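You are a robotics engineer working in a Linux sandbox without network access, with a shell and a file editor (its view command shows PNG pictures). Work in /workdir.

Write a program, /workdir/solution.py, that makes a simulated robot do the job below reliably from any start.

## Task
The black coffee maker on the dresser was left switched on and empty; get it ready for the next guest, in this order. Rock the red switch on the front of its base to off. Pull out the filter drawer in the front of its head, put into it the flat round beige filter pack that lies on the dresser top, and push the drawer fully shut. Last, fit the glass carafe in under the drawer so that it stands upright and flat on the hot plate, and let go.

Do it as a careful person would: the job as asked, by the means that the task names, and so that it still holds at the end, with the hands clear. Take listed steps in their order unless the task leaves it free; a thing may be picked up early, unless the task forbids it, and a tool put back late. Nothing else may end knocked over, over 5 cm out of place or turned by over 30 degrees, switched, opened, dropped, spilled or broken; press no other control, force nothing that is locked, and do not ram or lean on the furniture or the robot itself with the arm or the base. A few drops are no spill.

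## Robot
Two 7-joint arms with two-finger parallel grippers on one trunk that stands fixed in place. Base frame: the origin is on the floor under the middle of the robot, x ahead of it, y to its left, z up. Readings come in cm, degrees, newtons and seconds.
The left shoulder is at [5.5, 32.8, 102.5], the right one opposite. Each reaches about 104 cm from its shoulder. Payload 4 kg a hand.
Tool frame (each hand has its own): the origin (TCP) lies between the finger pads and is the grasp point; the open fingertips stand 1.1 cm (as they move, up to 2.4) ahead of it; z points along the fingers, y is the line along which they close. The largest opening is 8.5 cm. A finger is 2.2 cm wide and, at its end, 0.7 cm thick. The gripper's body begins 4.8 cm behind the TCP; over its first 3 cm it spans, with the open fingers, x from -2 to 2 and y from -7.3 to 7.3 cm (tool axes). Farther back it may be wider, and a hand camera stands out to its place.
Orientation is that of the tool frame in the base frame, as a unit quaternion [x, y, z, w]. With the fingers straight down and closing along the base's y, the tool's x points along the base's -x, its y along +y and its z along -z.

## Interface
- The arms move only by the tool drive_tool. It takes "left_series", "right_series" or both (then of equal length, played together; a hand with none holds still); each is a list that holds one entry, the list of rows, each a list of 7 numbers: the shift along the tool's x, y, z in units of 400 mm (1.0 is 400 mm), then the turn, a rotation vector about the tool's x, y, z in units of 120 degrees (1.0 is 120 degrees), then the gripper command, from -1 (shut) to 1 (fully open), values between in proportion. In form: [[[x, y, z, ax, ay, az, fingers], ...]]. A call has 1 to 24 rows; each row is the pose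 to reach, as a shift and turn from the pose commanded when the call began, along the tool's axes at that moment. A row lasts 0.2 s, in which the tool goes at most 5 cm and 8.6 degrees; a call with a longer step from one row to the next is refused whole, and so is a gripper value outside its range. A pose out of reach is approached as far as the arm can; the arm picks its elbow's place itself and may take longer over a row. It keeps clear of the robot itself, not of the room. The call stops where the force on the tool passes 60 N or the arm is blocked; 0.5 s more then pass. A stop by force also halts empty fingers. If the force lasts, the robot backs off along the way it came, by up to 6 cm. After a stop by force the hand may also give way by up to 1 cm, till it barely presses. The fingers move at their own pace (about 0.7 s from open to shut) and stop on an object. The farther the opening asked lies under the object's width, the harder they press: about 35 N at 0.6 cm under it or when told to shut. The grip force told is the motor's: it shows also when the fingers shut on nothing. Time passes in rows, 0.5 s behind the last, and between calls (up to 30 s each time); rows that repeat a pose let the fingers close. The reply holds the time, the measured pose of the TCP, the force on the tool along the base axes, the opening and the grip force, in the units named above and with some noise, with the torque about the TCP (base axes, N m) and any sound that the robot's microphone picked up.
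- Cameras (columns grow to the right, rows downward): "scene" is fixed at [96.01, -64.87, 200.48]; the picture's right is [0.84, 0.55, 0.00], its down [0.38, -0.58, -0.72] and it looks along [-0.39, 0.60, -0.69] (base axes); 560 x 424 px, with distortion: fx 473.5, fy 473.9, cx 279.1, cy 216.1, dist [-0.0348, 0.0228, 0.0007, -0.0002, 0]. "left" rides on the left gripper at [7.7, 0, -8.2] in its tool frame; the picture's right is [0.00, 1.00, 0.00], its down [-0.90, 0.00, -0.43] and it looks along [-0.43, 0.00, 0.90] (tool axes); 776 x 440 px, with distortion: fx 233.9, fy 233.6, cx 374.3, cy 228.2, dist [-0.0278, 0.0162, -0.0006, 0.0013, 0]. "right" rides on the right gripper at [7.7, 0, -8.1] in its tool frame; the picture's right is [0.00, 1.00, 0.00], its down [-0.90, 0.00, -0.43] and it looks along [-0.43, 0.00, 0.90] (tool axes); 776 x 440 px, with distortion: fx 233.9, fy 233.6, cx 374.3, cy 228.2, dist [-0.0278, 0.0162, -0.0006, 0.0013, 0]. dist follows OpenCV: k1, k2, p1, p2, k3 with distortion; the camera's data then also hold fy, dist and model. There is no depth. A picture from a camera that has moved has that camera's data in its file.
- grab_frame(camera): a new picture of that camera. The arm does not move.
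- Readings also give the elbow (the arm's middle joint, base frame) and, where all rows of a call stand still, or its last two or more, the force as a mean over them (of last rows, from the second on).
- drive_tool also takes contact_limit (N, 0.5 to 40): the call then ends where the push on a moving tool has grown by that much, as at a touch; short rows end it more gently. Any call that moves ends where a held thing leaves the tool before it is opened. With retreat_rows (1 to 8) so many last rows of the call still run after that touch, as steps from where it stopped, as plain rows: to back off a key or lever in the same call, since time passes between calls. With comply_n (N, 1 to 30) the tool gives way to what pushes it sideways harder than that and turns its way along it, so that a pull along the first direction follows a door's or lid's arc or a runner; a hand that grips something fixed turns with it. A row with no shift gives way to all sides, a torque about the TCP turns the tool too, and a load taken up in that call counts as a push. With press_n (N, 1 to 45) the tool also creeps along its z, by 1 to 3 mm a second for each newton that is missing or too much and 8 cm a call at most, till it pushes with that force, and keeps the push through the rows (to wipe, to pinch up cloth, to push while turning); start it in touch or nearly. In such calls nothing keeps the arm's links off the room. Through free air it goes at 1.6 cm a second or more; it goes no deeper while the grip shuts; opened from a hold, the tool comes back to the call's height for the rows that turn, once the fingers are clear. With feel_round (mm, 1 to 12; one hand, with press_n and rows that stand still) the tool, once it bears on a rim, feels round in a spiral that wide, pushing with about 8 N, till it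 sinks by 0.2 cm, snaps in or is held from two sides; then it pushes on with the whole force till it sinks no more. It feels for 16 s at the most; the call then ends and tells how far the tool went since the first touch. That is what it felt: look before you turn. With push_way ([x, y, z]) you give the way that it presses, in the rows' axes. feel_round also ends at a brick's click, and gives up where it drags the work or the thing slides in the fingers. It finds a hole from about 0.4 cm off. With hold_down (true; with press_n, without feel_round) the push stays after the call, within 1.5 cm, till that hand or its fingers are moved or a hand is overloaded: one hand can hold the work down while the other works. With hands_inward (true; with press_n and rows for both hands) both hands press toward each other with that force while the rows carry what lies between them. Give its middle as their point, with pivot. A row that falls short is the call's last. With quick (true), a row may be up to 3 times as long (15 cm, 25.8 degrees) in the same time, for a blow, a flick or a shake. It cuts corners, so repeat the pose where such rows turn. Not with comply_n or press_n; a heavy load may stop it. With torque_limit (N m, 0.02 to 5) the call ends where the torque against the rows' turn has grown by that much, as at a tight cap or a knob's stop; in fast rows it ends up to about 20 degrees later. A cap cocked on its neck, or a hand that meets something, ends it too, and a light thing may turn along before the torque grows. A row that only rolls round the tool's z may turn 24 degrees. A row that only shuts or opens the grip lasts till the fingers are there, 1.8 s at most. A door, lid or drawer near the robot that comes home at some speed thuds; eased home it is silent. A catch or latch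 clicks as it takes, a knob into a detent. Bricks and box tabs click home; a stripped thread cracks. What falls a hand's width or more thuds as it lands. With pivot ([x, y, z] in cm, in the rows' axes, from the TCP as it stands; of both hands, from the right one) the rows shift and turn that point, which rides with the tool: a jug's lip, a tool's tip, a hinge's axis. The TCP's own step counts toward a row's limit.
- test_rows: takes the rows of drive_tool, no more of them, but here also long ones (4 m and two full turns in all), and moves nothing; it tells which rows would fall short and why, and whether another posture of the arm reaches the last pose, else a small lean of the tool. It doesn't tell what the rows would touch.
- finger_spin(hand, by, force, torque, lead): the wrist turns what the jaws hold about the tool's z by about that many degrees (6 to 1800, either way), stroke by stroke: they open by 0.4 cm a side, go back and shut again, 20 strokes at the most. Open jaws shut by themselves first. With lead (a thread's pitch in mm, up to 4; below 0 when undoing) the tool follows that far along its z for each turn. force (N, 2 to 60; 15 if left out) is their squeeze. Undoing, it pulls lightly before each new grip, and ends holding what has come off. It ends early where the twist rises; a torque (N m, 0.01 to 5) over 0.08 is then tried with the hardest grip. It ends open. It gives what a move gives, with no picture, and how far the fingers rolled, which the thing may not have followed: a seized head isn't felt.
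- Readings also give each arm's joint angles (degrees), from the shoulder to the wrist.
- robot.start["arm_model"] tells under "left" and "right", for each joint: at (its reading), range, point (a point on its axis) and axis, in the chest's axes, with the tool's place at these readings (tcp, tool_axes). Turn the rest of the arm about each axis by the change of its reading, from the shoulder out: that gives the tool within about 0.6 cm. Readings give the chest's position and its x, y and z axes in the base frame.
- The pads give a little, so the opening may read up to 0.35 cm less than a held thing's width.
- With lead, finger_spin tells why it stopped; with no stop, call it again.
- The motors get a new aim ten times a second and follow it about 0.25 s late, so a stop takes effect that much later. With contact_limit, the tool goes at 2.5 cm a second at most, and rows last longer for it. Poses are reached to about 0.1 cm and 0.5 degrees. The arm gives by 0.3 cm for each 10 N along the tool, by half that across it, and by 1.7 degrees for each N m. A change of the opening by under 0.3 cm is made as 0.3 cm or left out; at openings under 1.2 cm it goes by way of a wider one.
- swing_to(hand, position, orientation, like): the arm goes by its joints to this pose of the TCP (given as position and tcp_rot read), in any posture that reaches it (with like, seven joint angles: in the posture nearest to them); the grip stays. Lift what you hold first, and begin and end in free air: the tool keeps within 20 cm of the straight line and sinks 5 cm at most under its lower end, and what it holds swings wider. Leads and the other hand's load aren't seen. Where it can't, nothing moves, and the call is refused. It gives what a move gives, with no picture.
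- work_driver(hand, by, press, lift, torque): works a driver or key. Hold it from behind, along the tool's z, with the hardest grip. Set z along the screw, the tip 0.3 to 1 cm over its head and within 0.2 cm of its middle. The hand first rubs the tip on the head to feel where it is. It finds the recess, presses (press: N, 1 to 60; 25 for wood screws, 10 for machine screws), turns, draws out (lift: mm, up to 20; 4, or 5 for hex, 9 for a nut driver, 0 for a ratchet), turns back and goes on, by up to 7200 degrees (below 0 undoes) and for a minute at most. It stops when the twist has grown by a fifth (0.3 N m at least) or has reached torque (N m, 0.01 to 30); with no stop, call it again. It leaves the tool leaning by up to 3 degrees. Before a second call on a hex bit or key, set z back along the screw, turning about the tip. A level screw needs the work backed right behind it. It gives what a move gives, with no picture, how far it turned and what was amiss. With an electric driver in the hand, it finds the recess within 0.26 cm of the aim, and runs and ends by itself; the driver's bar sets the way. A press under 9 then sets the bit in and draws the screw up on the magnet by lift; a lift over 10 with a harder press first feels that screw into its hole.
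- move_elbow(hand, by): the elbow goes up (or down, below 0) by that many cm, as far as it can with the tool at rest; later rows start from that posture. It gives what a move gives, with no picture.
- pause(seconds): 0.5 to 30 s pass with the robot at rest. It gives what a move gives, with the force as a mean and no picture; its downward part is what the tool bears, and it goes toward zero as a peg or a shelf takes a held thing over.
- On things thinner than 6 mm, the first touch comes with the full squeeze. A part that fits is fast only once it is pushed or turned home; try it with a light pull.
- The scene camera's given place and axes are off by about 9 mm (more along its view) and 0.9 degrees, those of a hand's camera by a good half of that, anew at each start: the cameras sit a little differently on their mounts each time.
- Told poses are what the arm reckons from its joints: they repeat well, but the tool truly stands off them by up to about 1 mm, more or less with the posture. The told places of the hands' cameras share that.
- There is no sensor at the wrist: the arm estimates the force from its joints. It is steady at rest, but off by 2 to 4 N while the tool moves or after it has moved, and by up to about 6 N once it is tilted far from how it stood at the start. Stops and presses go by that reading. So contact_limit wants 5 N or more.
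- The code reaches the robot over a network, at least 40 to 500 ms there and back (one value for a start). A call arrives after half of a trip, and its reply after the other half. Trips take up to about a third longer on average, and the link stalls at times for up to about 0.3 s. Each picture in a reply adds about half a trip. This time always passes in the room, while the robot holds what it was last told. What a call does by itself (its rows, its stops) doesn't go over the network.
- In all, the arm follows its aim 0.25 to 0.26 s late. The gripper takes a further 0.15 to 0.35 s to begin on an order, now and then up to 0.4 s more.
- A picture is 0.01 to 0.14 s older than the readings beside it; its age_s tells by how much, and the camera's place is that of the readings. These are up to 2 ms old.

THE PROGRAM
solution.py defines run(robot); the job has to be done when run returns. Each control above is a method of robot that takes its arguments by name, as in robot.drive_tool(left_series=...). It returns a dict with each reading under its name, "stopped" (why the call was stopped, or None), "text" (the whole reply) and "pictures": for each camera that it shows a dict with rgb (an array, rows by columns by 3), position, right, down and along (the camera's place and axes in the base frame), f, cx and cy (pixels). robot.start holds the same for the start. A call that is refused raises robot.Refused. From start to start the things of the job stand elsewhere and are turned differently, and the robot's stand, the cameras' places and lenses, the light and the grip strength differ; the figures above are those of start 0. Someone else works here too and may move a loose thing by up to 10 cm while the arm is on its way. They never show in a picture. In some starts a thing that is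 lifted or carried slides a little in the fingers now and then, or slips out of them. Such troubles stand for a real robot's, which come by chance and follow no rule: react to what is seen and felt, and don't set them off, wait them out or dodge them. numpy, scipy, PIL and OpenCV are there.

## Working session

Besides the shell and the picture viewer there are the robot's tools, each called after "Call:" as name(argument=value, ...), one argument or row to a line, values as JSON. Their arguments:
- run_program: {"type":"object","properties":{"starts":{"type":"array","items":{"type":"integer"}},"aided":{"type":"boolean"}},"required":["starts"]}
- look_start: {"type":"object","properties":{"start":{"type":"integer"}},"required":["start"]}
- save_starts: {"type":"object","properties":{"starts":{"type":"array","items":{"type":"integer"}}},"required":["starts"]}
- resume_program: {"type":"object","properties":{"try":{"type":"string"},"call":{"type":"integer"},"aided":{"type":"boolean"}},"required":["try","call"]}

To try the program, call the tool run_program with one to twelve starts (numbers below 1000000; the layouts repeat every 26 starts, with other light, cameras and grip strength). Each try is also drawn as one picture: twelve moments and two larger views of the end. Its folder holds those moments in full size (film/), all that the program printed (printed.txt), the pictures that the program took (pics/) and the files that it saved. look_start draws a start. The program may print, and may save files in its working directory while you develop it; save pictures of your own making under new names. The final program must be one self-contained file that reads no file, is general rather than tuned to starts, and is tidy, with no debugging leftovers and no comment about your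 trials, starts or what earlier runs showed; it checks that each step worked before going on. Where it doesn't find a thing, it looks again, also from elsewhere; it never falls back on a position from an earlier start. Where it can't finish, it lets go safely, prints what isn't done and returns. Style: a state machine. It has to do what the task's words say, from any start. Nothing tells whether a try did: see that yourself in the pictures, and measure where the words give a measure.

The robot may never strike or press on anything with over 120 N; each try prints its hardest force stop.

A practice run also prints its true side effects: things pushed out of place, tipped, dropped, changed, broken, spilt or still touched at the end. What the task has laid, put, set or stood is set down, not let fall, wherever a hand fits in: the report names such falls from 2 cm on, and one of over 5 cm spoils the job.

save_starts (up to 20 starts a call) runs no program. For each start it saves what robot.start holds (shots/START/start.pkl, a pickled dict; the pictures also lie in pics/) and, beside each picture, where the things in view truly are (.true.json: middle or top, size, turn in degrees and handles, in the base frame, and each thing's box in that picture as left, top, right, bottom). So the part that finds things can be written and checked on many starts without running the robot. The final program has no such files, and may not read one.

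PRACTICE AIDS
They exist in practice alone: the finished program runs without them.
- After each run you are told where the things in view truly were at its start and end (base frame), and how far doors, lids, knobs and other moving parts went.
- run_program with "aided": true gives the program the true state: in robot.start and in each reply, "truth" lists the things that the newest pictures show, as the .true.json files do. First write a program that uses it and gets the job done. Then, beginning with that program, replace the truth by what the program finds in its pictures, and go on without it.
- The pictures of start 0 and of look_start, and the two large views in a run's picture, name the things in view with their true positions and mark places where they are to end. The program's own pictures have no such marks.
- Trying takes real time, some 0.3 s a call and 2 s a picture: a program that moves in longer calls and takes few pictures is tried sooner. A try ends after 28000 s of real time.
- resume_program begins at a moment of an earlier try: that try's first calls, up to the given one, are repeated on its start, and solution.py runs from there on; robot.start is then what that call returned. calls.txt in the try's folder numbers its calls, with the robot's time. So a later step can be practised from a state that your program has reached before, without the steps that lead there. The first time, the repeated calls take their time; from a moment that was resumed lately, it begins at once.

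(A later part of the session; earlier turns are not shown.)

```bash
cd /workdir/dev && cat p3c_sight.py
```

```text
# ---------------------------------------------------------------- finding the things

MOUNT_SPREAD = [0.3, 0.3, 0.4, 0.6, 0.6, 0.6]
MAKER_FITS, PACK_FITS, GLASS_FITS, HANDLE_FITS = 0.45, 0.68, 0.5, 0.4
KNOWN_PLACE_BONUS = 0.1
DRESSER_TOP = (-30.0, 24.0), (-45.0, 40.0)

Sighting = collections.namedtuple("Sighting", "quality place")
NOTHING = Sighting(0.0, None)


def share(quality, least):
    """How well an outline fits, from 0 to 1. One with few points counts for less, with under least for nothing."""
    return quality.sum() / (len(quality) + least / 4.0) if len(quality) >= least else 0.0


def seated(view, make):
    """A model for fit whose last six numbers are the mount of the view's camera."""
    def parts(numbers):
        view.seat(numbers[-6:])
        return make(numbers)
    return view, parts


def seat_by_fingers(view, fingers):
    """A first mount for a hand's camera, from where its own fingers show."""
    parts = placed(fingers, lambda points: (points - view.eye) @ view.axes)
    shifts = grid([0.12, 0.12, 0.25, 1, 1, 1], (-1.68, 1.68), (-1.68, 1.68), (-3.0, 3.0))
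    shift, _ = view.search(parts, lambda points: points @ view.axes.T + view.eye, shifts, 0.12)
    return fit([seated(view, lambda _: fingers)], -shift, [0.3, 0.3, 0.4, 0.0, 0.0, 0.0], (4, 2))[0]


def clearest(sightings):
    return max(sightings, key=lambda sighting: sighting.quality, default=NOTHING)


def fit_maker(view, place, out, spread, solids=()):
    model = view, lambda pose: placed(maker_parts(out), place.at, pose)
    pose, quality = fit([model], np.zeros(6), [*spread, 0.0, 0.0], (6, 4, 2.5, 2), solids)
    return Sighting(share(quality, 60), place.moved(pose))


def red_spots(view):
    """The middles of the reddest patches."""
    red, green, blue = np.moveaxis(view.soft, -1, 0)
    redness = (red - 2.0 * green + blue) / (red + 40.0) * (view.covered == 0)
    peaks = np.argwhere((redness == cv2.dilate(redness, np.ones((15, 15), np.uint8))) & (redness > 0.2))
    spots = []
    for peak in sorted(map(tuple, peaks), key=lambda peak: -redness[peak])[:5]:
        labels = cv2.connectedComponents((redness > 0.6 * redness[peak]).astype(np.uint8))[1]
        spots.append(np.argwhere(labels == labels[peak]).mean(0)[::-1])
    return spots


def find_maker(view):
    """Takes each red patch for the switch, and tries at what distance and turn the rest of the machine fits."""
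    tries = []
    for ray, turn in itertools.product([view.ray(spot) for spot in red_spots(view)], range(-75, 76, 6)):
        front = Place(view.eye, bearing(ray) + turn)
        poses = np.pad(np.outer(np.geomspace(25.0, 110.0, 100), ray @ front.axes) - ROCKER, ((0, 0), (0, 3)))
        pose, score = view.search(maker_parts(0.0), front.at, poses, 0.6)
        tries.append((score, front.moved(pose)))
    tries.sort(key=lambda entry: -entry[0])
    return clearest(fit_maker(view, place, 0.0, [2.0, 2.0, 2.0, 4.0]) for _, place in tries[:4])


def drawer_position(view, maker, expected, solids):
    """How far out the drawer is: as expected, unless the machine's outline clearly tells otherwise."""
    def score(out, slack):
        parts = placed(maker_parts(out), maker.at)
        trace, corners = view.trace(parts, 3.0, solids), corners_of(parts)
        return np.sum(view.support(trace.blend @ corners, trace.ahead @ corners, trace.colours, slack) - 0.35)
    rough = max(np.arange(0.0, DRAWER_TRAVEL + 0.1, 0.5), key=lambda out: score(out, 0.3))
    best, out = max((score(out, 0.12), out) for out in np.clip(rough + np.arange(-0.5, 0.55, 0.1), 0.0, DRAWER_TRAVEL))
    return float(out) if best > score(expected, 0.12) + 5.0 else expected


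def likely_spots(view, maker, spots, ring, count):
    """The spots of the machine's frame where the arcs of a round thing fit best, with -x toward the camera."""
    points, ahead, colours = ring
    pixels = view.project(maker.at(spots[:, :3] + points[0, 2] * UP))
    spots = spots[np.all((pixels > -20) & (pixels < np.array(view.covered.shape[::-1]) + 20), 1)]
    if not len(spots):
        return []
    away = spots[:, :3] - maker.local(view.eye)
    spots[:, 3] = np.degrees(np.arctan2(away[:, 1], away[:, 0]))
    scores = view.support(maker.at(posed(points, spots)), maker.at(posed(ahead, spots)), colours, 0.45).mean(1)
    best = []
    while len(best) < count and scores.max() > 0.1:
        best.append(spots[np.argmax(scores)])
        scores[np.linalg.norm(spots[:, :3] - best[-1][:3], axis=1) < 2.0] = 0.0
    return best


def fit_pack(view, maker, pose, solids):
    model = view, lambda pose: placed(PACK_PARTS, maker.at, pose)
    pose, quality = fit([model], pose, [1.0, 1.0, 0.03 if pose[2] < 1.0 else 0.3, 0.0, 0.0, 0.0], (6, 3.5, 2), solids)
    return Sighting(share(quality, 10), maker.moved(pose))


def fit_glass(view, maker, pose, solids):
    model = view, lambda pose: placed(GLASS_PARTS, maker.at, pose)
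    pose, quality = fit([model], pose, [1.0, 1.0, 0.03, 0.0, 0.0, 0.0], (6, 3.5, 2), solids)
    return Sighting(share(quality, 36), maker.moved(pose))


def fit_handle(view, glass, solids):
    """Turns a carafe whose glass is found till its handle fits; the quality is that of the handle alone."""
    def handle_quality(pose):
        return share(fit([(view, lambda _: placed(HANDLE_PARTS, glass.at, pose))], [0.0], [1.0], (2,), solids)[1], 10)
    turns = [view.search(HANDLE_PARTS, glass.at, grid(2.0, (0, 0), (0, 0), (0, 0), (turn - 10, turn + 10)), 0.4, solids)
             for turn in range(0, 360, 20)]
    starts = [np.zeros(6)] + [pose for pose, _ in sorted(turns, key=lambda turn: -turn[1])[:2]]
    poses = [fit([(view, lambda pose: placed(CARAFE_PARTS, glass.at, pose))], start, [0.4, 0.4, 0.0, 5.0, 0.0, 0.0],
                 (4, 2.5, 2), solids)[0] for start in starts]
    return clearest(Sighting(handle_quality(pose) + KNOWN_PLACE_BONUS * (abs(wrap(pose[3])) < 15.0), glass.moved(pose))
                    for pose in poses)


class Sight:
    """What is known of the things, kept up to date from pictures; seen names what the last picture showed."""

    def __init__(self, robot):
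        self.robot = robot
        self.maker = self.pack = self.carafe = self.lamp_on = None
        self.out, self.seen = 0.0, set()
        self.mounts, self.calibrated, self.survey = {"scene": np.zeros(6)}, set(), None
        self.hang = None        # the held carafe's origin and the ends of its three axes, in the tool frame

    def take_hold(self, arm):
        self.hang = arm.local(self.carafe.at(np.vstack([np.zeros(3), np.eye(3)])))

    def look(self, arm=None, held=None):
        """Takes a picture with an arm's camera, or else with the scene camera."""
        camera = arm.name if arm else "scene"
        picture = self.robot.grab_frame(camera=camera)["pictures"][camera]
        self.seen, self.lamp_on = set(), None
        if camera not in self.mounts:
            self.mounts[camera] = seat_by_fingers(View(picture, np.zeros(6)), placed(finger_parts(arm.gap), arm.at))
        view = View(picture, self.mounts[camera])
        if arm:
            view.cover(placed(hand_parts(arm.gap), arm.at))
            if held == "carafe":
                self.follow_held_carafe(view, arm)
            self.follow_maker(view, camera in self.calibrated, held)
        if self.survey is not None and "maker" in self.seen:
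            self.survey.append((view, View(picture, self.mounts[camera]), placed(finger_parts(arm.gap), arm.at)))
            self.fit_mount(camera)
        if self.maker and not held:
            self.find_carafe(view)
            self.find_pack(view)
            self.read_lamp(view)

    def carafe_solids(self):
        return glass_solids(self.carafe) + handle_solids(self.carafe) if self.carafe else []

    def maker_solids(self):
        return head_solids(self.maker) + drawer_solids(self.maker, self.out)

    def follow_maker(self, view, calibrated, held):
        """Only a free view from its front corrects the machine's place; any view may show that it was moved."""
        if self.maker is None:
            best, clear_view = find_maker(view), True
        else:
            solids, spread = self.carafe_solids(), [0.4, 0.4, 0.0, 1.0] if calibrated else [1.0, 1.0, 1.0, 2.0]
            eye = self.maker.local(view.eye)
            clear_view = not held and abs(eye[1]) < -1.3 * eye[0] and (eye[2] > MAKER_TOP or abs(eye[1]) < 12.0)
            best = fit_maker(view, self.maker, self.out, spread, solids)
            for poses in (grid(0.4, (-3.6, 3.6), (-2.0, 2.0), (0.0, 0.0) if calibrated else (-1.6, 1.6)),
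                          grid([0.6, 0.6, 1.0, 7.0], (-12, 12), (-12, 12), (0, 0), (-14, 14))):
                if 0.0 < best.quality < MAKER_FITS + 0.1 * clear_view:
                    place = self.maker.moved(view.search(maker_parts(self.out), self.maker.at, poses, 0.4, solids)[0])
                    other = fit_maker(view, place, self.out, spread, solids)
                    if other.quality > max(best.quality, MAKER_FITS) + (0.08 if clear_view else 0.2):
                        best, clear_view = other, True
            if calibrated and clear_view and best.quality > MAKER_FITS - 0.15:
                out = drawer_position(view, best.place, self.out, solids)
                if out != self.out:
                    self.out, best = out, fit_maker(view, best.place, out, spread, solids)
        self.quality = best.quality
        if clear_view and best.quality > MAKER_FITS:
            self.maker = best.place
            self.seen.add("maker")

    def fit_mount(self, camera):
        """Fits a camera's mount and the machine's place together, to the machine and the fingers in all its views."""
        models = []
        for view, bare_view, fingers in self.survey:
            models += [seated(view, lambda numbers: placed(maker_parts(self.out), self.maker.at, numbers[:6])),
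                       seated(bare_view, lambda _, fingers=fingers: fingers)]
        numbers, _ = fit(models, np.r_[np.zeros(6), self.mounts[camera]], [1.0, 1.0, 1.0, 2.0, 0.0, 0.0] + MOUNT_SPREAD,
                         (8, 5, 3, 2, 2), self.carafe_solids())
        self.maker, self.mounts[camera] = self.maker.moved(numbers), numbers[6:]
        view.seat(numbers[6:])
        for thing in filter(None, (self.pack, self.carafe)):
            thing.origin[2] += numbers[2]

    def locate(self, view, known, tops, ring, fit_thing, enough, solids):
        """Looks for a round thing where it was, and then on all the tops that it could rest on."""
        maker, sightings = self.maker, []
        if known:
            x, y, z = maker.local(known.origin)
            z = min(tops, key=lambda height: abs(height - z))
            near = likely_spots(view, maker, grid(0.3, (x - 1.2, x + 1.2), (y - 1.2, y + 1.2), (z, z)), ring, 1)
            for pose in [np.array([x, y, z, 0.0, 0.0, 0.0])] + near:
                quality, place = fit_thing(view, maker, pose, solids)
                sightings.append(Sighting(quality + KNOWN_PLACE_BONUS, place))
        if clearest(sightings).quality < enough + 0.15:
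            spots = np.vstack([grid(0.5, *ranges, (height, height)) for height, ranges in tops.items()])
            spots = spots[base_solids(maker, 1.5)[0].distance(maker.at(spots[:, :3] + UP)) > 1.5]
            sightings += [fit_thing(view, maker, pose, solids) for pose in likely_spots(view, maker, spots, ring, 4)]
        best = clearest(sightings)
        setattr(self, "pack_quality" if ring is PACK_ARCS else "carafe_quality", best.quality)
        return best.place if best.quality > enough else None

    def find_carafe(self, view):
        tops, solids = {0.0: DRESSER_TOP, PLATE_TOP: ((-6.5, 1.0), (-4.0, 4.0))}, self.maker_solids()
        glass = self.locate(view, self.carafe, tops, CARAFE_ARCS, fit_glass, GLASS_FITS, solids)
        self.handle_quality = 0
        if glass:
            self.seen.add("glass")
            glass = Place(glass.origin, self.carafe.yaw if self.carafe else bearing(view.eye - glass.origin))
            band = Solid(glass, (0, 0, 7.7), (0, 0, CARAFE_HEIGHT), 3.6)
            handle = fit_handle(view, glass, solids + [band])
            self.handle_quality = handle.quality
            if handle.quality > HANDLE_FITS:
                self.carafe = handle.place
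                self.seen.add("carafe")
            elif self.carafe:
                self.carafe = glass

    def find_pack(self, view):
        tops = {0.0: DRESSER_TOP, PLATE_TOP: ((-6, 2), (-6, 6)), MAKER_TOP: ((-6, 7), (-6, 6)),
                DRAWER_FLOOR: ((-self.out - 1.5, -self.out + 1.5), (-1.5, 1.5))}
        drawer = self.maker.moved([-self.out, 0.0, 0.0, 0.0])
        walls = [Solid(drawer.moved([0, 0, 0, turn]), (4.8, -4.8, DRAWER_FLOOR), (5.0, 4.8, DRAWER_RIM)) for turn in (90, 180, 270)]
        solids = head_solids(self.maker) + walls + [Solid(drawer, (-5, -5, 14.4), (5, 5, DRAWER_FLOOR))]
        pack = self.locate(view, self.pack, tops, PACK_ARCS, fit_pack, PACK_FITS, solids + self.carafe_solids())
        if pack:
            self.pack = pack
            self.seen.add("pack")

    def read_lamp(self, view):
        spots = self.maker.at(LAMP + grid(0.15, (0, 0), (-0.15, 0.15), (-0.15, 0.15))[:, :3])
        pixels = view.project(spots)
        hidden = any(solid.hides(spots, view.eye).any() for solid in self.maker_solids() + self.carafe_solids())
        if "maker" in self.seen and view.free(pixels).all() and not hidden:
            self.glow = view.colours(pixels)[:, 0].max()
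            self.lamp_on = bool(view.colours(pixels)[:, 0].max() > 140.0)

    def follow_held_carafe(self, view, arm):
        """Finds how the carafe hangs now: it may slide along the pads, and turn between them."""
        parts, solids = placed(CARAFE_PARTS, lambda points: self.hang[0] + points @ (self.hang[1:] - self.hang[0])), self.maker_solids()
        slides = grid([0.4, 1.0, 0.4, 1.0, 2.5], (-2.8, 2.8), (0, 0), (-2.0, 2.0), (0, 0), (-20, 20))
        results = [fit([(view, lambda slip: placed(parts, arm.at, slip))], start, [0.6, 0.15, 0.6, 3.0, 5.0, 3.0],
                       (6, 4, 2.5, 2), solids) for start in (np.zeros(6), view.search(parts, arm.at, slides, 0.3, solids)[0])]
        slip, quality = max(results, key=lambda result: share(result[1], 40))
        self.carafe_quality = share(quality, 40)
        if share(quality, 40) > GLASS_FITS - KNOWN_PLACE_BONUS:
            self.hang = posed(self.hang, slip)
            self.seen.add("carafe")
        origin, ahead = arm.at(self.hang[:2])
        self.carafe = Place(origin, bearing(ahead - origin))
```

```bash
cd /workdir/dev && cat p4_job.py
```

```text
# ---------------------------------------------------------------- the job

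STAND_OFF = 6.0                         # the hand looks from this far back before it closes in
LEAST_CLEARANCE = 0.15
PACK_GAP, TAB_GAP, HANDLE_GAP = 2.0 * PACK_RADIUS, 7.0, 3.4
HANDLE_GRIP, BAR_GRIP, OVER_GLASS = (-HANDLE_REACH, 0.0, 5.8), (1.3 - HANDLE_REACH, 0.0, HANDLE_HEIGHT), 180
CARRY_LIFT, ENTRY_LIFT, ENTRY_X = 1.7, PLATE_TOP + 1.1, -14.5
SETBACKS_PER_STEP, MOST_STEPS = 6, 70
SWITCH, LOAD, SHUT, FIT = ("switch the coffee maker off", "put the filter pack into the drawer",
                           "shut the drawer", "stand the carafe on the hot plate")

Plan = collections.namedtuple("Plan", "score arm choice")


def lowest_corner(point, heading, pitch, gap):
    """The pose that brings the lower corner of the fingertips to a point."""
    return aim(point, (heading, pitch, 0.0), (-FINGER_HALF_WIDTH, 0.0, finger_tip(gap)))


def pack_grasp(pack, heading, pitch):
    """The fingers on both ends of a diameter, their corners just over what the pack lies on."""
    return lowest_corner(pack.origin + 0.15 * UP + 0.2 * level(heading), heading, pitch, PACK_GAP)


def handle_grasp(carafe, slant, pitch):
    """The fingers on the upright bar of the handle, turned by slant from pointing at the glass.

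    At the slant OVER_GLASS they reach over the glass and take the handle's top bar instead.
    """
    grip = BAR_GRIP if slant == OVER_GLASS else HANDLE_GRIP
    return aim(carafe.at(grip), (wrap(carafe.yaw + slant), pitch, 0.0), (0.0, 0.0, 1.1))


def load_balls(pose, centres, radius):
    """Balls round points of the room, as a load of the tool at this pose."""
    local = (np.atleast_2d(centres) - pose[:3]) @ axes(pose)
    return np.column_stack([local, np.full(len(local), radius)])


class Job:
    """The state machine. Each state is a method that checks its own result and returns the next state."""

    def __init__(self, robot):
        self.robot, self.sight = robot, Sight(robot)
        self.arms = [Arm(robot, name) for name in HANDS]
        self.arm = self.arms[0]                 # the one at work; the other rests
        self.rest_bodies, self.extra_weight = {}, 0.0
        self.held, self.grip_angles = None, None
        self.setbacks = collections.Counter()
        self.to_do = [SWITCH, LOAD, SHUT, FIT]

    def run(self):
        state = self.unfold
        for _ in range(MOST_STEPS):
            try:
                state = state()
            except (Setback, self.robot.Refused) as trouble:
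                print("%s: %s" % (state.__name__, trouble))
                self.setbacks[state.__name__] += 1
                self.attempt(self.let_go)
                if self.setbacks[state.__name__] > SETBACKS_PER_STEP:
                    break
            if state is None:
                break
        self.attempt(self.let_go)
        self.attempt(self.rest)
        print("Not done: " + "; ".join(self.to_do) if self.to_do else "The coffee maker is ready.")

    def attempt(self, action):
        try:
            action()
        except (Setback, self.robot.Refused) as trouble:
            print("%s: %s" % (action.__name__, trouble))

    def done(self, step):
        """Ticks a step off and returns the state for the next."""
        self.to_do.remove(step)
        return self.next_step()

    def next_step(self):
        states = {SWITCH: self.switch_off, LOAD: self.load_pack, SHUT: self.shut_drawer, FIT: self.fit_carafe}
        return states[self.to_do[0]] if self.to_do else None

    # ------------------------------------------------------------ getting about

    def other(self, arm):
        return self.arms[1 - self.arms.index(arm)]

    def solids(self, out=None):
        sight = self.sight
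        solids = collections.defaultdict(list)
        if sight.maker:
            solids.update(dresser=dresser_solids(sight.maker), room=room_solids(sight.maker),
                          base=base_solids(sight.maker), head=head_solids(sight.maker),
                          drawer=drawer_solids(sight.maker, sight.out if out is None else out))
        if sight.pack and self.held != "pack" and LOAD in self.to_do:
            solids.update(pack=pack_solids(sight.pack))
        if sight.carafe and self.held != "carafe":
            solids.update(glass=glass_solids(sight.carafe), handle=handle_solids(sight.carafe))
        return solids

    def only(self, *names):
        solids = self.solids()
        return [solid for name in names for solid in solids[name]]

    def obstacles(self, arm, *left_out, out=None):
        """What an arm has to mind when its turn comes, but for the named solids."""
        other = self.other(arm)
        body = other.body() if arm is self.arm else self.rest_bodies[other.name]
        return [body] + [solid for name, solids in self.solids(out).items() if name not in left_out for solid in solids]

    def best(self, choices, rate, arms=None):
        """The arm and the choice that rate best, or None. rate gives a clearance and a penalty."""
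        plans = []
        for arm, choice in itertools.product(arms or self.arms, choices):
            clearance, penalty = rate(arm, *choice)
            if clearance > LEAST_CLEARANCE:
                plans.append(Plan(min(clearance, 1.5) - penalty - 0.4 * (arm is not self.arm), arm, choice))
        return max(plans, key=lambda plan: plan.score, default=None)

    def take_turn(self, plan, purpose):
        """Makes the plan's arm the working one and returns the plan's choice."""
        if plan is None:
            raise Setback("no hand has room to " + purpose)
        if plan.arm is not self.arm:
            self.rest()
            self.arm = plan.arm
        if not self.sight.calibrated(self.arm):
            self.calibrate()
        return plan.choice

    def travel(self, goal, gap=None):
        """Sets the fingers and goes to a pose through free air."""
        arm = self.arm
        if gap is not None and abs(gap - arm.opening) > 0.1:
            arm.grip(gap)
        arm.follow(arm.route(goal, self.obstacles(arm)))

    def carry(self, goal, solids, flat=False):
        """Goes to a pose with the load over the dresser's top all the way."""
        arm, maker = self.arm, self.sight.maker

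        def over_top(poses):
            spots = maker.local(poses[:, :3] + axes(poses) @ arm.load[:, :3].mean(0))
            return (spots[:, 0] > -24.0) & (spots[:, 1] > -37.0)
        arm.follow(arm.route(goal, solids, flat, over_top), step=2.2, turn=5.5)

    def release(self, gap):
        self.arm.grip(gap)
        self.held, self.arm.load = None, NO_LOAD

    def rest_pose(self, arm):
        return np.r_[arm.shoulder + [40.0, 2.0 * arm.side, 44.0], -10.0 * arm.side, 25.0, 0.0]

    def rest(self):
        self.travel(self.rest_pose(self.arm))

    def let_go(self):
        """Sets down what the hand holds, and draws the hands back from whatever they are at."""
        arm = self.arm
        if self.held and arm.gripping:
            self.attempt(self.set_carafe_aside if self.held == "carafe" else self.set_pack_aside)
        if self.held and arm.gripping:
            arm.feel(shifted(arm.pose, -25.0 * UP), step=0.5)
        close = self.held or arm.gripping or arm.clearance(arm.pose, self.obstacles(arm)) < 1.0
        if self.held:
            setattr(self.sight, self.held, None)
        self.held, arm.load = None, NO_LOAD
        if arm.gripping:
            arm.grip(arm.gap + 2.0)
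        if close:
            arm.move(backed(arm.pose, STAND_OFF), step=1.5)

    # ------------------------------------------------------------ looking

    def look(self, camera=None):
        self.sight.look(camera or self.arm, self.held)

    def look_from(self, spots):
        """Looks from the first of these spots [x, y, z, turn, pitch] of the machine's frame that is free."""
        maker, arm = self.sight.maker, self.arm
        for x, y, z, turn, pitch in spots:
            pose = np.r_[maker.at([x, y, z]), maker.yaw + turn, pitch, 0.0]
            if arm.clearance(pose, self.obstacles(arm)) > TRAVEL_MARGIN:
                self.travel(pose)
                self.look()
                break

    def calibrate(self):
        """Shows the machine to the working hand's camera from several sides, to learn how that camera sits."""
        arm, back = self.arm, -self.sight.out
        if arm.opening < FULL_GAP:
            arm.grip(FULL_GAP)
        self.sight.begin_calibration(arm)
        for side in (arm.side, -arm.side):
            self.look_from([(back - 19, 13 * side, 27, -35 * side, 30), (back - 22, 6 * side, 27, -18 * side, 30),
                            (back - 26, 3 * side, 27, -8 * side, 30)])
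        self.look_from([(back - 19, 0, 19, 0, 15), (back - 22, 0, 22, 0, 20)])
        self.sight.end_calibration(arm)

    def search(self, name):
        """Looks for a thing, from ever other places, till it is seen."""
        self.look()
        for y, turn in ((0, 0), (-16, 0), (12, -10), (-22, -20), (-12, 25), (8, 20)):
            if name in self.sight.seen:
                return
            self.look_from([(-24, y, 27, turn, 40), (-27, y, 30, turn, 30), (-27, y / 2, 30, turn / 2, 25)])
        for camera in (self.other(self.arm), "scene"):
            if name not in self.sight.seen:
                self.look(camera)
        if name not in self.sight.seen:
            raise Setback("the %s is not to be seen" % name)

    def close_in(self, name, choose, grasp, gap):
        """Comes up to a loose thing in stages, with a fresh look at each, and returns the choice of grasp."""
        stage = 0
        for _ in range(12):
            if getattr(self.sight, name) is None:
                self.search(name)
            if stage < 2:
                choice = choose()
            arm, pose = self.arm, grasp(getattr(self.sight, name), *choice[:2])
            high = backed(pose, STAND_OFF + 3.0)
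            high[2] = self.sight.maker.origin[2] + 15.0
            if stage == 0 and arm.clearance(high, self.obstacles(arm), gap=gap) > TRAVEL_MARGIN:
                self.travel(high, gap)
            elif stage < 2:
                stage = 1
                self.travel(backed(pose, STAND_OFF), gap)
            else:
                arm.go(backed(pose, 3.4), step=1.5)
            self.look()
            if name not in self.sight.seen:
                setattr(self.sight, name, None)
                stage = 0
            elif stage and np.linalg.norm(grasp(getattr(self.sight, name), *choice[:2])[:3] - pose[:3]) > 1.0:
                stage = 1
            elif stage == 2:
                return choice
            else:
                stage += 1
        raise Setback("the %s does not stay in one place" % name)

    # ------------------------------------------------------------ states: the start

    def unfold(self):
        """Raises both hands to where they overlook the dresser."""
        for arm in self.arms:
            if arm.name not in self.rest_bodies:
                arm.drive([(arm.position + np.array([-6.0, 0.0, 11.0]) * share, arm.rotation)
                           for share in (0.25, 0.5, 0.75, 1.0)])
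                arm.swing(self.rest_pose(arm))
                self.rest_bodies[arm.name] = arm.body()
        return self.find_maker

    def find_maker(self):
        for turn in (0.0, 55.0, -30.0):
            for arm in self.arms:
                if turn:
                    arm.go(self.rest_pose(arm) + [0.0, 0.0, 0.0, turn * arm.side, 0.0, 0.0])
                self.look(arm)
                if turn:
                    arm.go(self.rest_pose(arm))
            if self.sight.maker:
                self.arm = min(self.arms, key=lambda arm: np.linalg.norm(self.sight.maker.origin - arm.shoulder))
                return self.find_things
        raise Setback("the coffee maker is not to be seen")

    def find_things(self):
        if not self.sight.calibrated(self.arm):
            self.calibrate()
        for name in ("carafe", "pack"):
            if getattr(self.sight, name) is None:
                self.search(name)
        return self.next_step()

    # ------------------------------------------------------------ states: the switch

    def rocker_stroke(self, turn, pitch, ahead=0.0, deeper=0.0):
        """From the stand-off onto the rocker's upper ledge, then down and out, which rocks its top forward."""
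        maker = self.sight.maker
        x = -6.65 + ahead - 0.4 * abs(math.sin(math.radians(turn)))
        points = ((x, 3.0), (x, 2.1), (x - 0.35, 1.55 - deeper), (x - 1.3, 2.0))
        poses = [lowest_corner(maker.at([px, ROCKER[1], pz]), maker.yaw + turn, pitch, 0.0) for px, pz in points]
        return [backed(poses[0], STAND_OFF - 1.0)] + poses

    def plan_switch(self, *left_out):
        def rate(arm, turn, pitch):
            solids = self.obstacles(arm, "base", *left_out)
            return (arm.clearance(self.rocker_stroke(turn, pitch), solids, gap=0.0, touch=self.only("base")),
                    abs(turn) / 25.0 + abs(pitch - 30.0) / 15.0)
        return self.best(list(itertools.product(range(-50, 51, 10), (25, 30, 35))), rate)

    def switch_off(self):
        if self.plan_switch() is None:
            if self.plan_switch("pack"):
                return self.shift_pack
            if self.plan_switch("pack", "glass", "handle"):
                return self.shift_carafe
        choice = self.take_turn(self.plan_switch(), "press the switch")
        arm = self.arm
        self.look_from([(-17, -4, 15, choice[0], choice[1])])
        choice = self.take_turn(self.plan_switch(), "press the switch")
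        self.travel(self.rocker_stroke(*choice)[0], gap=0.0)
        self.look()
        for ahead, deeper in ((0.0, 0.0), (0.0, 0.25), (0.2, 0.25), (-0.2, 0.35), (0.1, 0.55)):
            if self.sight.lamp_on is False:
                break
            start, over, on, rocked, free = self.rocker_stroke(*choice, ahead, deeper)
            arm.go(over, step=1.5)
            arm.go(on, rocked, step=0.2)
            arm.go(free, start, step=1.5)
            self.look()
        if self.sight.lamp_on is not False:
            raise Setback("the lamp has not gone out")
        return self.done(SWITCH)

    # ------------------------------------------------------------ states: the drawer

    def tab_grasp(self, maker, out, pitch):
        return aim(maker.at([TAB_FRONT + 1.9 - out, 0.0, TAB_HEIGHT]), (maker.yaw, pitch, 0.0),
                   (0.0, 0.0, finger_tip(TAB_WIDTH)))

    def slide_drawer(self, goal):
        """Takes the drawer by its tab and draws it to one of its stops, in stages, watching that the machine stays."""
        sight = self.sight

        def rate(arm, pitch):
            way = [self.tab_grasp(sight.maker, out, pitch) for out in (0.0, DRAWER_TRAVEL + STAND_OFF)]
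            return arm.clearance(way, self.obstacles(arm, "drawer", "head"), gap=TAB_GAP), abs(pitch - 12.0) / 20.0
        pitch, = self.take_turn(self.best([(12,), (20,), (28,)], rate), "take the drawer's tab")
< truncated lines 334-351 >
...shifted(arm.pose, -slid * level(stood.yaw)), step=0.5)
                sight.maker, self.extra_weight = stood, min(self.extra_weight + 2.0, 6.0)
                raise Setback("the machine slides instead of its drawer")
        arm.grip(TAB_GAP)
        arm.move(self.tab_grasp(stood, goal + STAND_OFF, pitch))
        arm.trim()

    def open_drawer(self):
        self.slide_drawer(DRAWER_TRAVEL)
        self.look()
        if self.sight.out < DRAWER_TRAVEL - 0.5:
            raise Setback("the drawer is not fully out")
        return self.load_pack

    def shut_drawer(self):
        self.slide_drawer(0.0)
        side = self.arm.side
        self.look_from([(-15, 11 * side, 22, -45 * side, 30), (-15, -11 * side, 22, 45 * side, 30), (-17, 0, 24, 0, 30)])
        if self.sight.out > 0.3:
            raise Setback("the drawer is not fully shut")
        return self.shift_pack if LOAD in self.to_do else self.done(SHUT)

    # ------------------------------------------------------------ states: the filter pack

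    def drawer_entry(self, turn, pitch):
        """Along the drawer's diagonal, where the fingers have most room: over it, at its rim, deep, and deepest."""
        maker = self.sight.maker
        heading, lean = maker.yaw + turn, math.radians(pitch)
        room = DRAWER_HALF_WIDTH * math.sqrt(2.0) - PACK_RADIUS
        ahead = min(room - 0.85 - 2.0 * FINGER_HALF_WIDTH * math.sin(lean), 0.85)
        depth = min((ahead + room - 1.15) * math.tan(lean), 3.3)
        middle = maker.at([-max(self.sight.out, DRAWER_TRAVEL - 0.5), 0.0, DRAWER_RIM])
        return [lowest_corner(middle + along * level(heading) + rise * UP, heading, pitch - less, PACK_GAP)
                for along, rise, less in ((-1.5, 2.5, 7), (0.1, 0.0, 4), (ahead, 0.8 - depth, 1), (ahead, -depth, 0))]

    def plan_entry(self, arm):
        def rate(arm, turn, pitch):
            solids, way = self.obstacles(arm, "drawer", "head", "pack"), self.drawer_entry(turn, pitch)
            return arm.clearance(way, solids, gap=PACK_GAP, touch=self.only("head"), load=NO_LOAD), -pitch / 8.0
        return self.best(list(itertools.product((-45, 45), range(30, 53))), rate, [arm])

    def plan_pack(self, *left_out, out=None):
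        pack, maker = self.sight.pack, self.sight.maker
        entries = {arm: self.plan_entry(arm) for arm in self.arms}
        support = ("dresser",) if maker.local(pack.origin)[2] < 1.0 else ("dresser", "base", "head")

        def rate(arm, heading, pitch):
            grasp = pack_grasp(pack, heading, pitch)
            way = [backed(grasp, STAND_OFF), grasp, shifted(grasp, 0.8 * UP)]
            solids = self.obstacles(arm, "pack", *support, *left_out, out=out)
            clearance = min(arm.clearance(way, solids, gap=FULL_GAP),
                            arm.clearance(grasp, [], gap=FULL_GAP, touch=self.only(*support)) + 1.0)
            penalty = abs(heading - bearing(pack.origin - arm.shoulder)) / 60.0 + (pitch - 30.0) / 15.0
            return clearance, penalty - (entries[arm].choice[1] / 8.0 if entries[arm] else 0.0)
        return self.best(list(itertools.product(maker.yaw + np.arange(-80, 81, 10), (30, 36, 44))), rate)

    def take_pack(self):
        choice = self.close_in("pack", lambda: self.take_turn(self.plan_pack(), "take the pack"), pack_grasp, FULL_GAP)
        arm, pack = self.arm, self.sight.pack
        grasp = pack_grasp(pack, *choice)
        arm.go(shifted(grasp, 1.5 * UP - 0.5 * level(choice[0])), step=1.0)
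        if arm.feel(shifted(grasp, 0.5 * UP)):
            raise Setback("a finger came down on the pack")
        if arm.feel(shifted(grasp, -0.55 * UP), step=0.15):
            grasp[2] = arm.position[2] + 0.15
        arm.go(grasp)
        arm.grip(PACK_GAP - 0.8)
        if not PACK_GAP - 0.35 < arm.gap < PACK_GAP + 0.5:
            arm.grip(FULL_GAP)
            raise Setback("the fingers missed the pack")
        self.held, self.grip_angles = "pack", choice
        ring = [pack.at([0.0, 0.0, PACK_HEIGHT / 2.0]) + 2.8 * level(angle) for angle in range(0, 360, 30)]
        arm.load = load_balls(grasp, ring, 0.9)
        arm.go(shifted(grasp, 0.8 * UP), step=0.5)

    def set_pack_aside(self):
        """Lays the held pack on a free spot beside the drawer's way."""
        arm, maker = self.arm, self.sight.maker
        solids = self.obstacles(arm, "dresser", out=DRAWER_TRAVEL)

        def pose(x, y, turn):
            return pack_grasp(Place(maker.at([x, y, 0.0])), maker.yaw + turn, self.grip_angles[1])

        def rate(arm, x, y, turn):
            way = [pose(x, y, turn), backed(pose(x, y, turn), STAND_OFF)]
            return arm.clearance(way, solids, gap=FULL_GAP) - 1.0, np.linalg.norm(way[0][:3] - arm.position) / 15.0
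        plan = self.best(list(itertools.product((-14, -19), (11, 15, -11, -15), (-45, -20, 0, 20, 45))), rate, [arm])
        if plan is None:
            raise Setback("there is no free spot for the pack")
        spot = pose(*plan.choice)
        self.carry(shifted(spot, 0.8 * UP), self.obstacles(arm))
        arm.feel(spot)
        self.release(FULL_GAP)
        self.sight.pack = Place(maker.at([*plan.choice[:2], 0.0]))
        arm.go(backed(spot, STAND_OFF), step=1.5)
        self.look()

    def shift_pack(self):
        """Takes the pack from where it is in the way, or would be out of reach under the open drawer."""
        if self.sight.pack and self.plan_pack() is None and self.plan_pack("glass", "handle"):
            return self.shift_carafe
        self.take_pack()
        self.set_pack_aside()
        return self.next_step()

    def pack_in_drawer(self):
        sight = self.sight
        spot = sight.pack and sight.maker.local(sight.pack.origin) - [-sight.out, 0.0, DRAWER_FLOOR]
        return "pack" in sight.seen and np.abs(spot[:2]).max() < 2.0 and abs(spot[2]) < 1.0

    def load_pack(self):
        sight = self.sight
        if sight.pack is None:
            self.search("pack")
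        if not self.pack_in_drawer():
            if self.plan_pack(out=DRAWER_TRAVEL) is None:
                if self.plan_pack(out=0.0):
                    return self.shut_drawer if sight.out > 1.0 else self.shift_pack
                if self.plan_pack("glass", "handle", out=0.0):
                    return self.shift_carafe
            if sight.out < DRAWER_TRAVEL - 0.5:
                return self.open_drawer
            self.take_pack()
            self.lower_pack()
            if not self.pack_in_drawer():
                raise Setback("the pack does not lie in the drawer")
        return self.done(LOAD)

    def lower_pack(self):
        arm, sight = self.arm, self.sight
        choice = self.take_turn(self.plan_entry(arm), "reach into the drawer")
        self.carry(self.drawer_entry(*choice)[0], self.obstacles(arm))
        self.look()
        over, rim, deep, deepest = self.drawer_entry(*choice)
        arm.go(rim, step=0.7)
        if arm.feel(deep, step=0.5) or arm.feel(deepest):
            arm.go(shifted(arm.pose, 0.15 * UP))
        if arm.position[2] > rim[2] - 0.6:
            arm.go(over, step=1.0)
            raise Setback("the pack does not go down into the drawer")
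        self.release(arm.gap + 0.45)
        sight.pack = Place(sight.maker.at([-sight.out, 0.0, DRAWER_FLOOR]))
        arm.go(rim, over, step=1.0)
        self.look()

    # ------------------------------------------------------------ states: the carafe

    def held_at(self, spot, turn, slant, pitch):
        """The hand's pose with the carafe at a spot of the machine's frame."""
        maker = self.sight.maker
        return handle_grasp(Place(maker.at(spot), maker.yaw + turn), slant, pitch)

    def plan_carafe(self, to_plate):
        """The grasp of the handle, and how the carafe is turned on the plate if it is to go there at once."""
        carafe, maker, plans = self.sight.carafe, self.sight.maker, []
        for arm in self.arms:
            solids = self.obstacles(arm, "glass", "handle")

            def rate(arm, slant, pitch, turn):
                spots = (ENTRY_X, 0, CARRY_LIFT), (ENTRY_X, 0, ENTRY_LIFT), (0, 0, ENTRY_LIFT), (0, 0, PLATE_TOP)
                way = [self.held_at(spot, turn, slant, pitch) for spot in spots]
                room = arm.clearance(way + [backed(way[-1], STAND_OFF)], solids, gap=HANDLE_GAP) if to_plate else 1.5
                return room, penalty + (turn / 90.0) ** 2
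            grasps = list(itertools.product(range(-100, 101, 10), (14, 22, 32)))
            for slant, pitch in grasps + ([] if to_plate else [(OVER_GLASS, 40), (OVER_GLASS, 46)]):
                grasp = handle_grasp(carafe, slant, pitch)
                room = arm.clearance([backed(grasp, STAND_OFF), grasp], solids + glass_solids(carafe), gap=HANDLE_GAP)
                if room > LEAST_CLEARANCE and abs(wrap(grasp[3] - maker.yaw)) < 110.0:
                    penalty = (slant / 80.0) ** 2 + abs(pitch - 20.0) / 30.0 - min(room, 1.5)
                    penalty += (wrap(grasp[3] - bearing(carafe.origin - arm.shoulder)) / 70.0) ** 2
                    turns = [turn for turn in range(-75, 76, 15) if abs(turn + slant) <= 60] if to_plate else [0]
                    plans.append(self.best([(slant, pitch, turn) for turn in turns], rate, [arm]))
        return max(filter(None, plans), key=lambda plan: plan.score, default=None)

    def take_carafe(self, to_plate):
        """Grips the handle and lifts the carafe just off the dresser; off the machine it is drawn forward first."""
        choice = self.close_in("carafe", lambda: self.take_turn(self.plan_carafe(to_plate), "take the carafe"),
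                               handle_grasp, HANDLE_GAP)
        arm, carafe = self.arm, self.sight.carafe
        grasp = handle_grasp(carafe, *choice[:2])
        arm.go(grasp, step=0.8)
        arm.grip(0.0)
        if not 0.7 < arm.gap < 1.8:
            arm.grip(HANDLE_GAP)
            raise Setback("the fingers missed the handle")
        self.held, self.grip_angles = "carafe", choice[:2]
        arm.load = load_balls(grasp, carafe.at([0.0, 0.0, 6.0]), CARAFE_RADIUS)
        self.sight.take_hold(arm)
        arm.go(shifted(grasp, (CARRY_LIFT if self.sight.maker.local(carafe.origin)[2] < 1.0 else 1.1) * UP), step=0.5)
        self.draw_carafe_out()
        return choice

    def held_spot(self):
        """Where in the machine's frame the carafe hangs, if it hangs as it was taken."""
        pose, (slant, pitch) = self.arm.pose, self.grip_angles
        return self.sight.maker.local(pose[:3] - handle_grasp(Place(np.zeros(3), pose[3] - slant), slant, pitch)[:3])

    def draw_carafe_out(self):
        """Brings the held carafe from over the machine's base to the front of it, low over the dresser."""
        arm, (x, y, z) = self.arm, self.held_spot()
        if z > CARRY_LIFT + 0.4:
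            if x > ENTRY_X + 1.0 and abs(y) < 10.0:
                arm.go(shifted(arm.pose, (ENTRY_X - x) * level(self.sight.maker.yaw)), step=1.0)
            arm.feel(shifted(arm.pose, (CARRY_LIFT - z) * UP), step=0.5)

    def carry_solids(self):
        """The obstacles for a carafe that is carried low: what lies on the dresser counts as tall."""
        solids = self.obstacles(self.arm, "dresser", "pack") + base_solids(self.sight.maker, 8.0)
        return solids + (pack_solids(self.sight.pack, 6.0) if LOAD in self.to_do and self.sight.pack else [])

    def set_carafe_down(self, height):
        """Lowers the carafe till it stands at that height, lets go of it and draws the hand back."""
        arm, maker, spot = self.arm, self.sight.maker, self.held_spot()
        arm.feel(shifted(arm.pose, (height - spot[2] - 0.1) * UP))
        self.release(HANDLE_GAP)
        self.sight.carafe = Place(maker.at([*spot[:2], height]), arm.pose[3] - self.grip_angles[0])
        arm.go(backed(arm.pose, STAND_OFF), step=1.2)
        self.look()

    def set_carafe_aside(self):
        """Stands the held carafe on a free spot, turned so that it is easy to take again."""
        self.draw_carafe_out()
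        arm, solids = self.arm, self.carry_solids()

        def rate(arm, x, y, turn):
            pose = self.held_at((x, y, 0.0), turn, *self.grip_angles)
            clearance = min(arm.clearance(shifted(pose, CARRY_LIFT * UP), solids) - 1.0,
                            arm.clearance([backed(pose, STAND_OFF), pose], self.obstacles(arm), gap=HANDLE_GAP, load=NO_LOAD))
            return clearance, abs(turn) / 45.0 + np.linalg.norm(pose[:3] - arm.position) / 12.0
        spots = list(itertools.product((-4, -10, -16), (-30, -24, -18)))
        spots += [(ENTRY_X - 0.5, y) for y in (-8, 0) if self.to_do == [FIT]]
        plan = self.best([(*spot, turn) for spot in spots for turn in range(-135, 136, 15)], rate, [arm])
        if plan is None:
            raise Setback("there is no free spot for the carafe")
        x, y, turn = plan.choice
        self.carry(self.held_at((x, y, CARRY_LIFT), turn, *self.grip_angles), solids, flat=True)
        self.set_carafe_down(0.0)

    def shift_carafe(self):
        """Takes the carafe from where it is in the way, or turns its handle to where it can be held better."""
        self.take_carafe(to_plate=False)
        self.set_carafe_aside()
        return self.next_step()

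    def carafe_on_plate(self):
        spot = self.sight.carafe and self.sight.maker.local(self.sight.carafe.origin) - PLATE_TOP * UP
        return "carafe" in self.sight.seen and np.hypot(*spot[:2]) < 0.9 and abs(spot[2]) < 0.5

    def fit_carafe(self):
        if self.sight.carafe is None:
            self.search("carafe")
        if not self.carafe_on_plate():
            if self.plan_carafe(to_plate=True) is None:
                return self.shift_carafe
            slant, pitch, turn = self.take_carafe(to_plate=True)
            self.carry(self.held_at((ENTRY_X, 0, CARRY_LIFT), turn, slant, pitch), self.carry_solids(), flat=True)
            self.slide_carafe_in(turn, slant, pitch)
            self.set_carafe_down(PLATE_TOP)
            if not self.carafe_on_plate():
                raise Setback("the carafe does not stand in the middle of the plate")
        return self.done(FIT)

    def slide_carafe_in(self, turn, slant, pitch):
        """Between the plate and the drawer in short stages, each after a look at how the carafe hangs."""
        arm, sight = self.arm, self.sight
        arm.go(self.held_at((ENTRY_X, 0, ENTRY_LIFT), turn, slant, pitch), step=1.0)
        for x in (-11.0, -8.0, -4.5, -1.5, -0.15):
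            self.look()
            slip = sight.maker.local(sight.carafe.origin) - self.held_spot()
            if "carafe" not in sight.seen or abs(slip[2]) > 0.9 or np.hypot(*slip[:2]) > 2.0 or sight.lean > 8.0:
                raise Setback("the carafe has slid in the fingers")
            if arm.feel(self.held_at(np.array([x, 0.0, ENTRY_LIFT]) - slip, turn, slant, pitch), step=0.5):
                raise Setback("the carafe touches the machine")


def run(robot):
    Job(robot).run()
```

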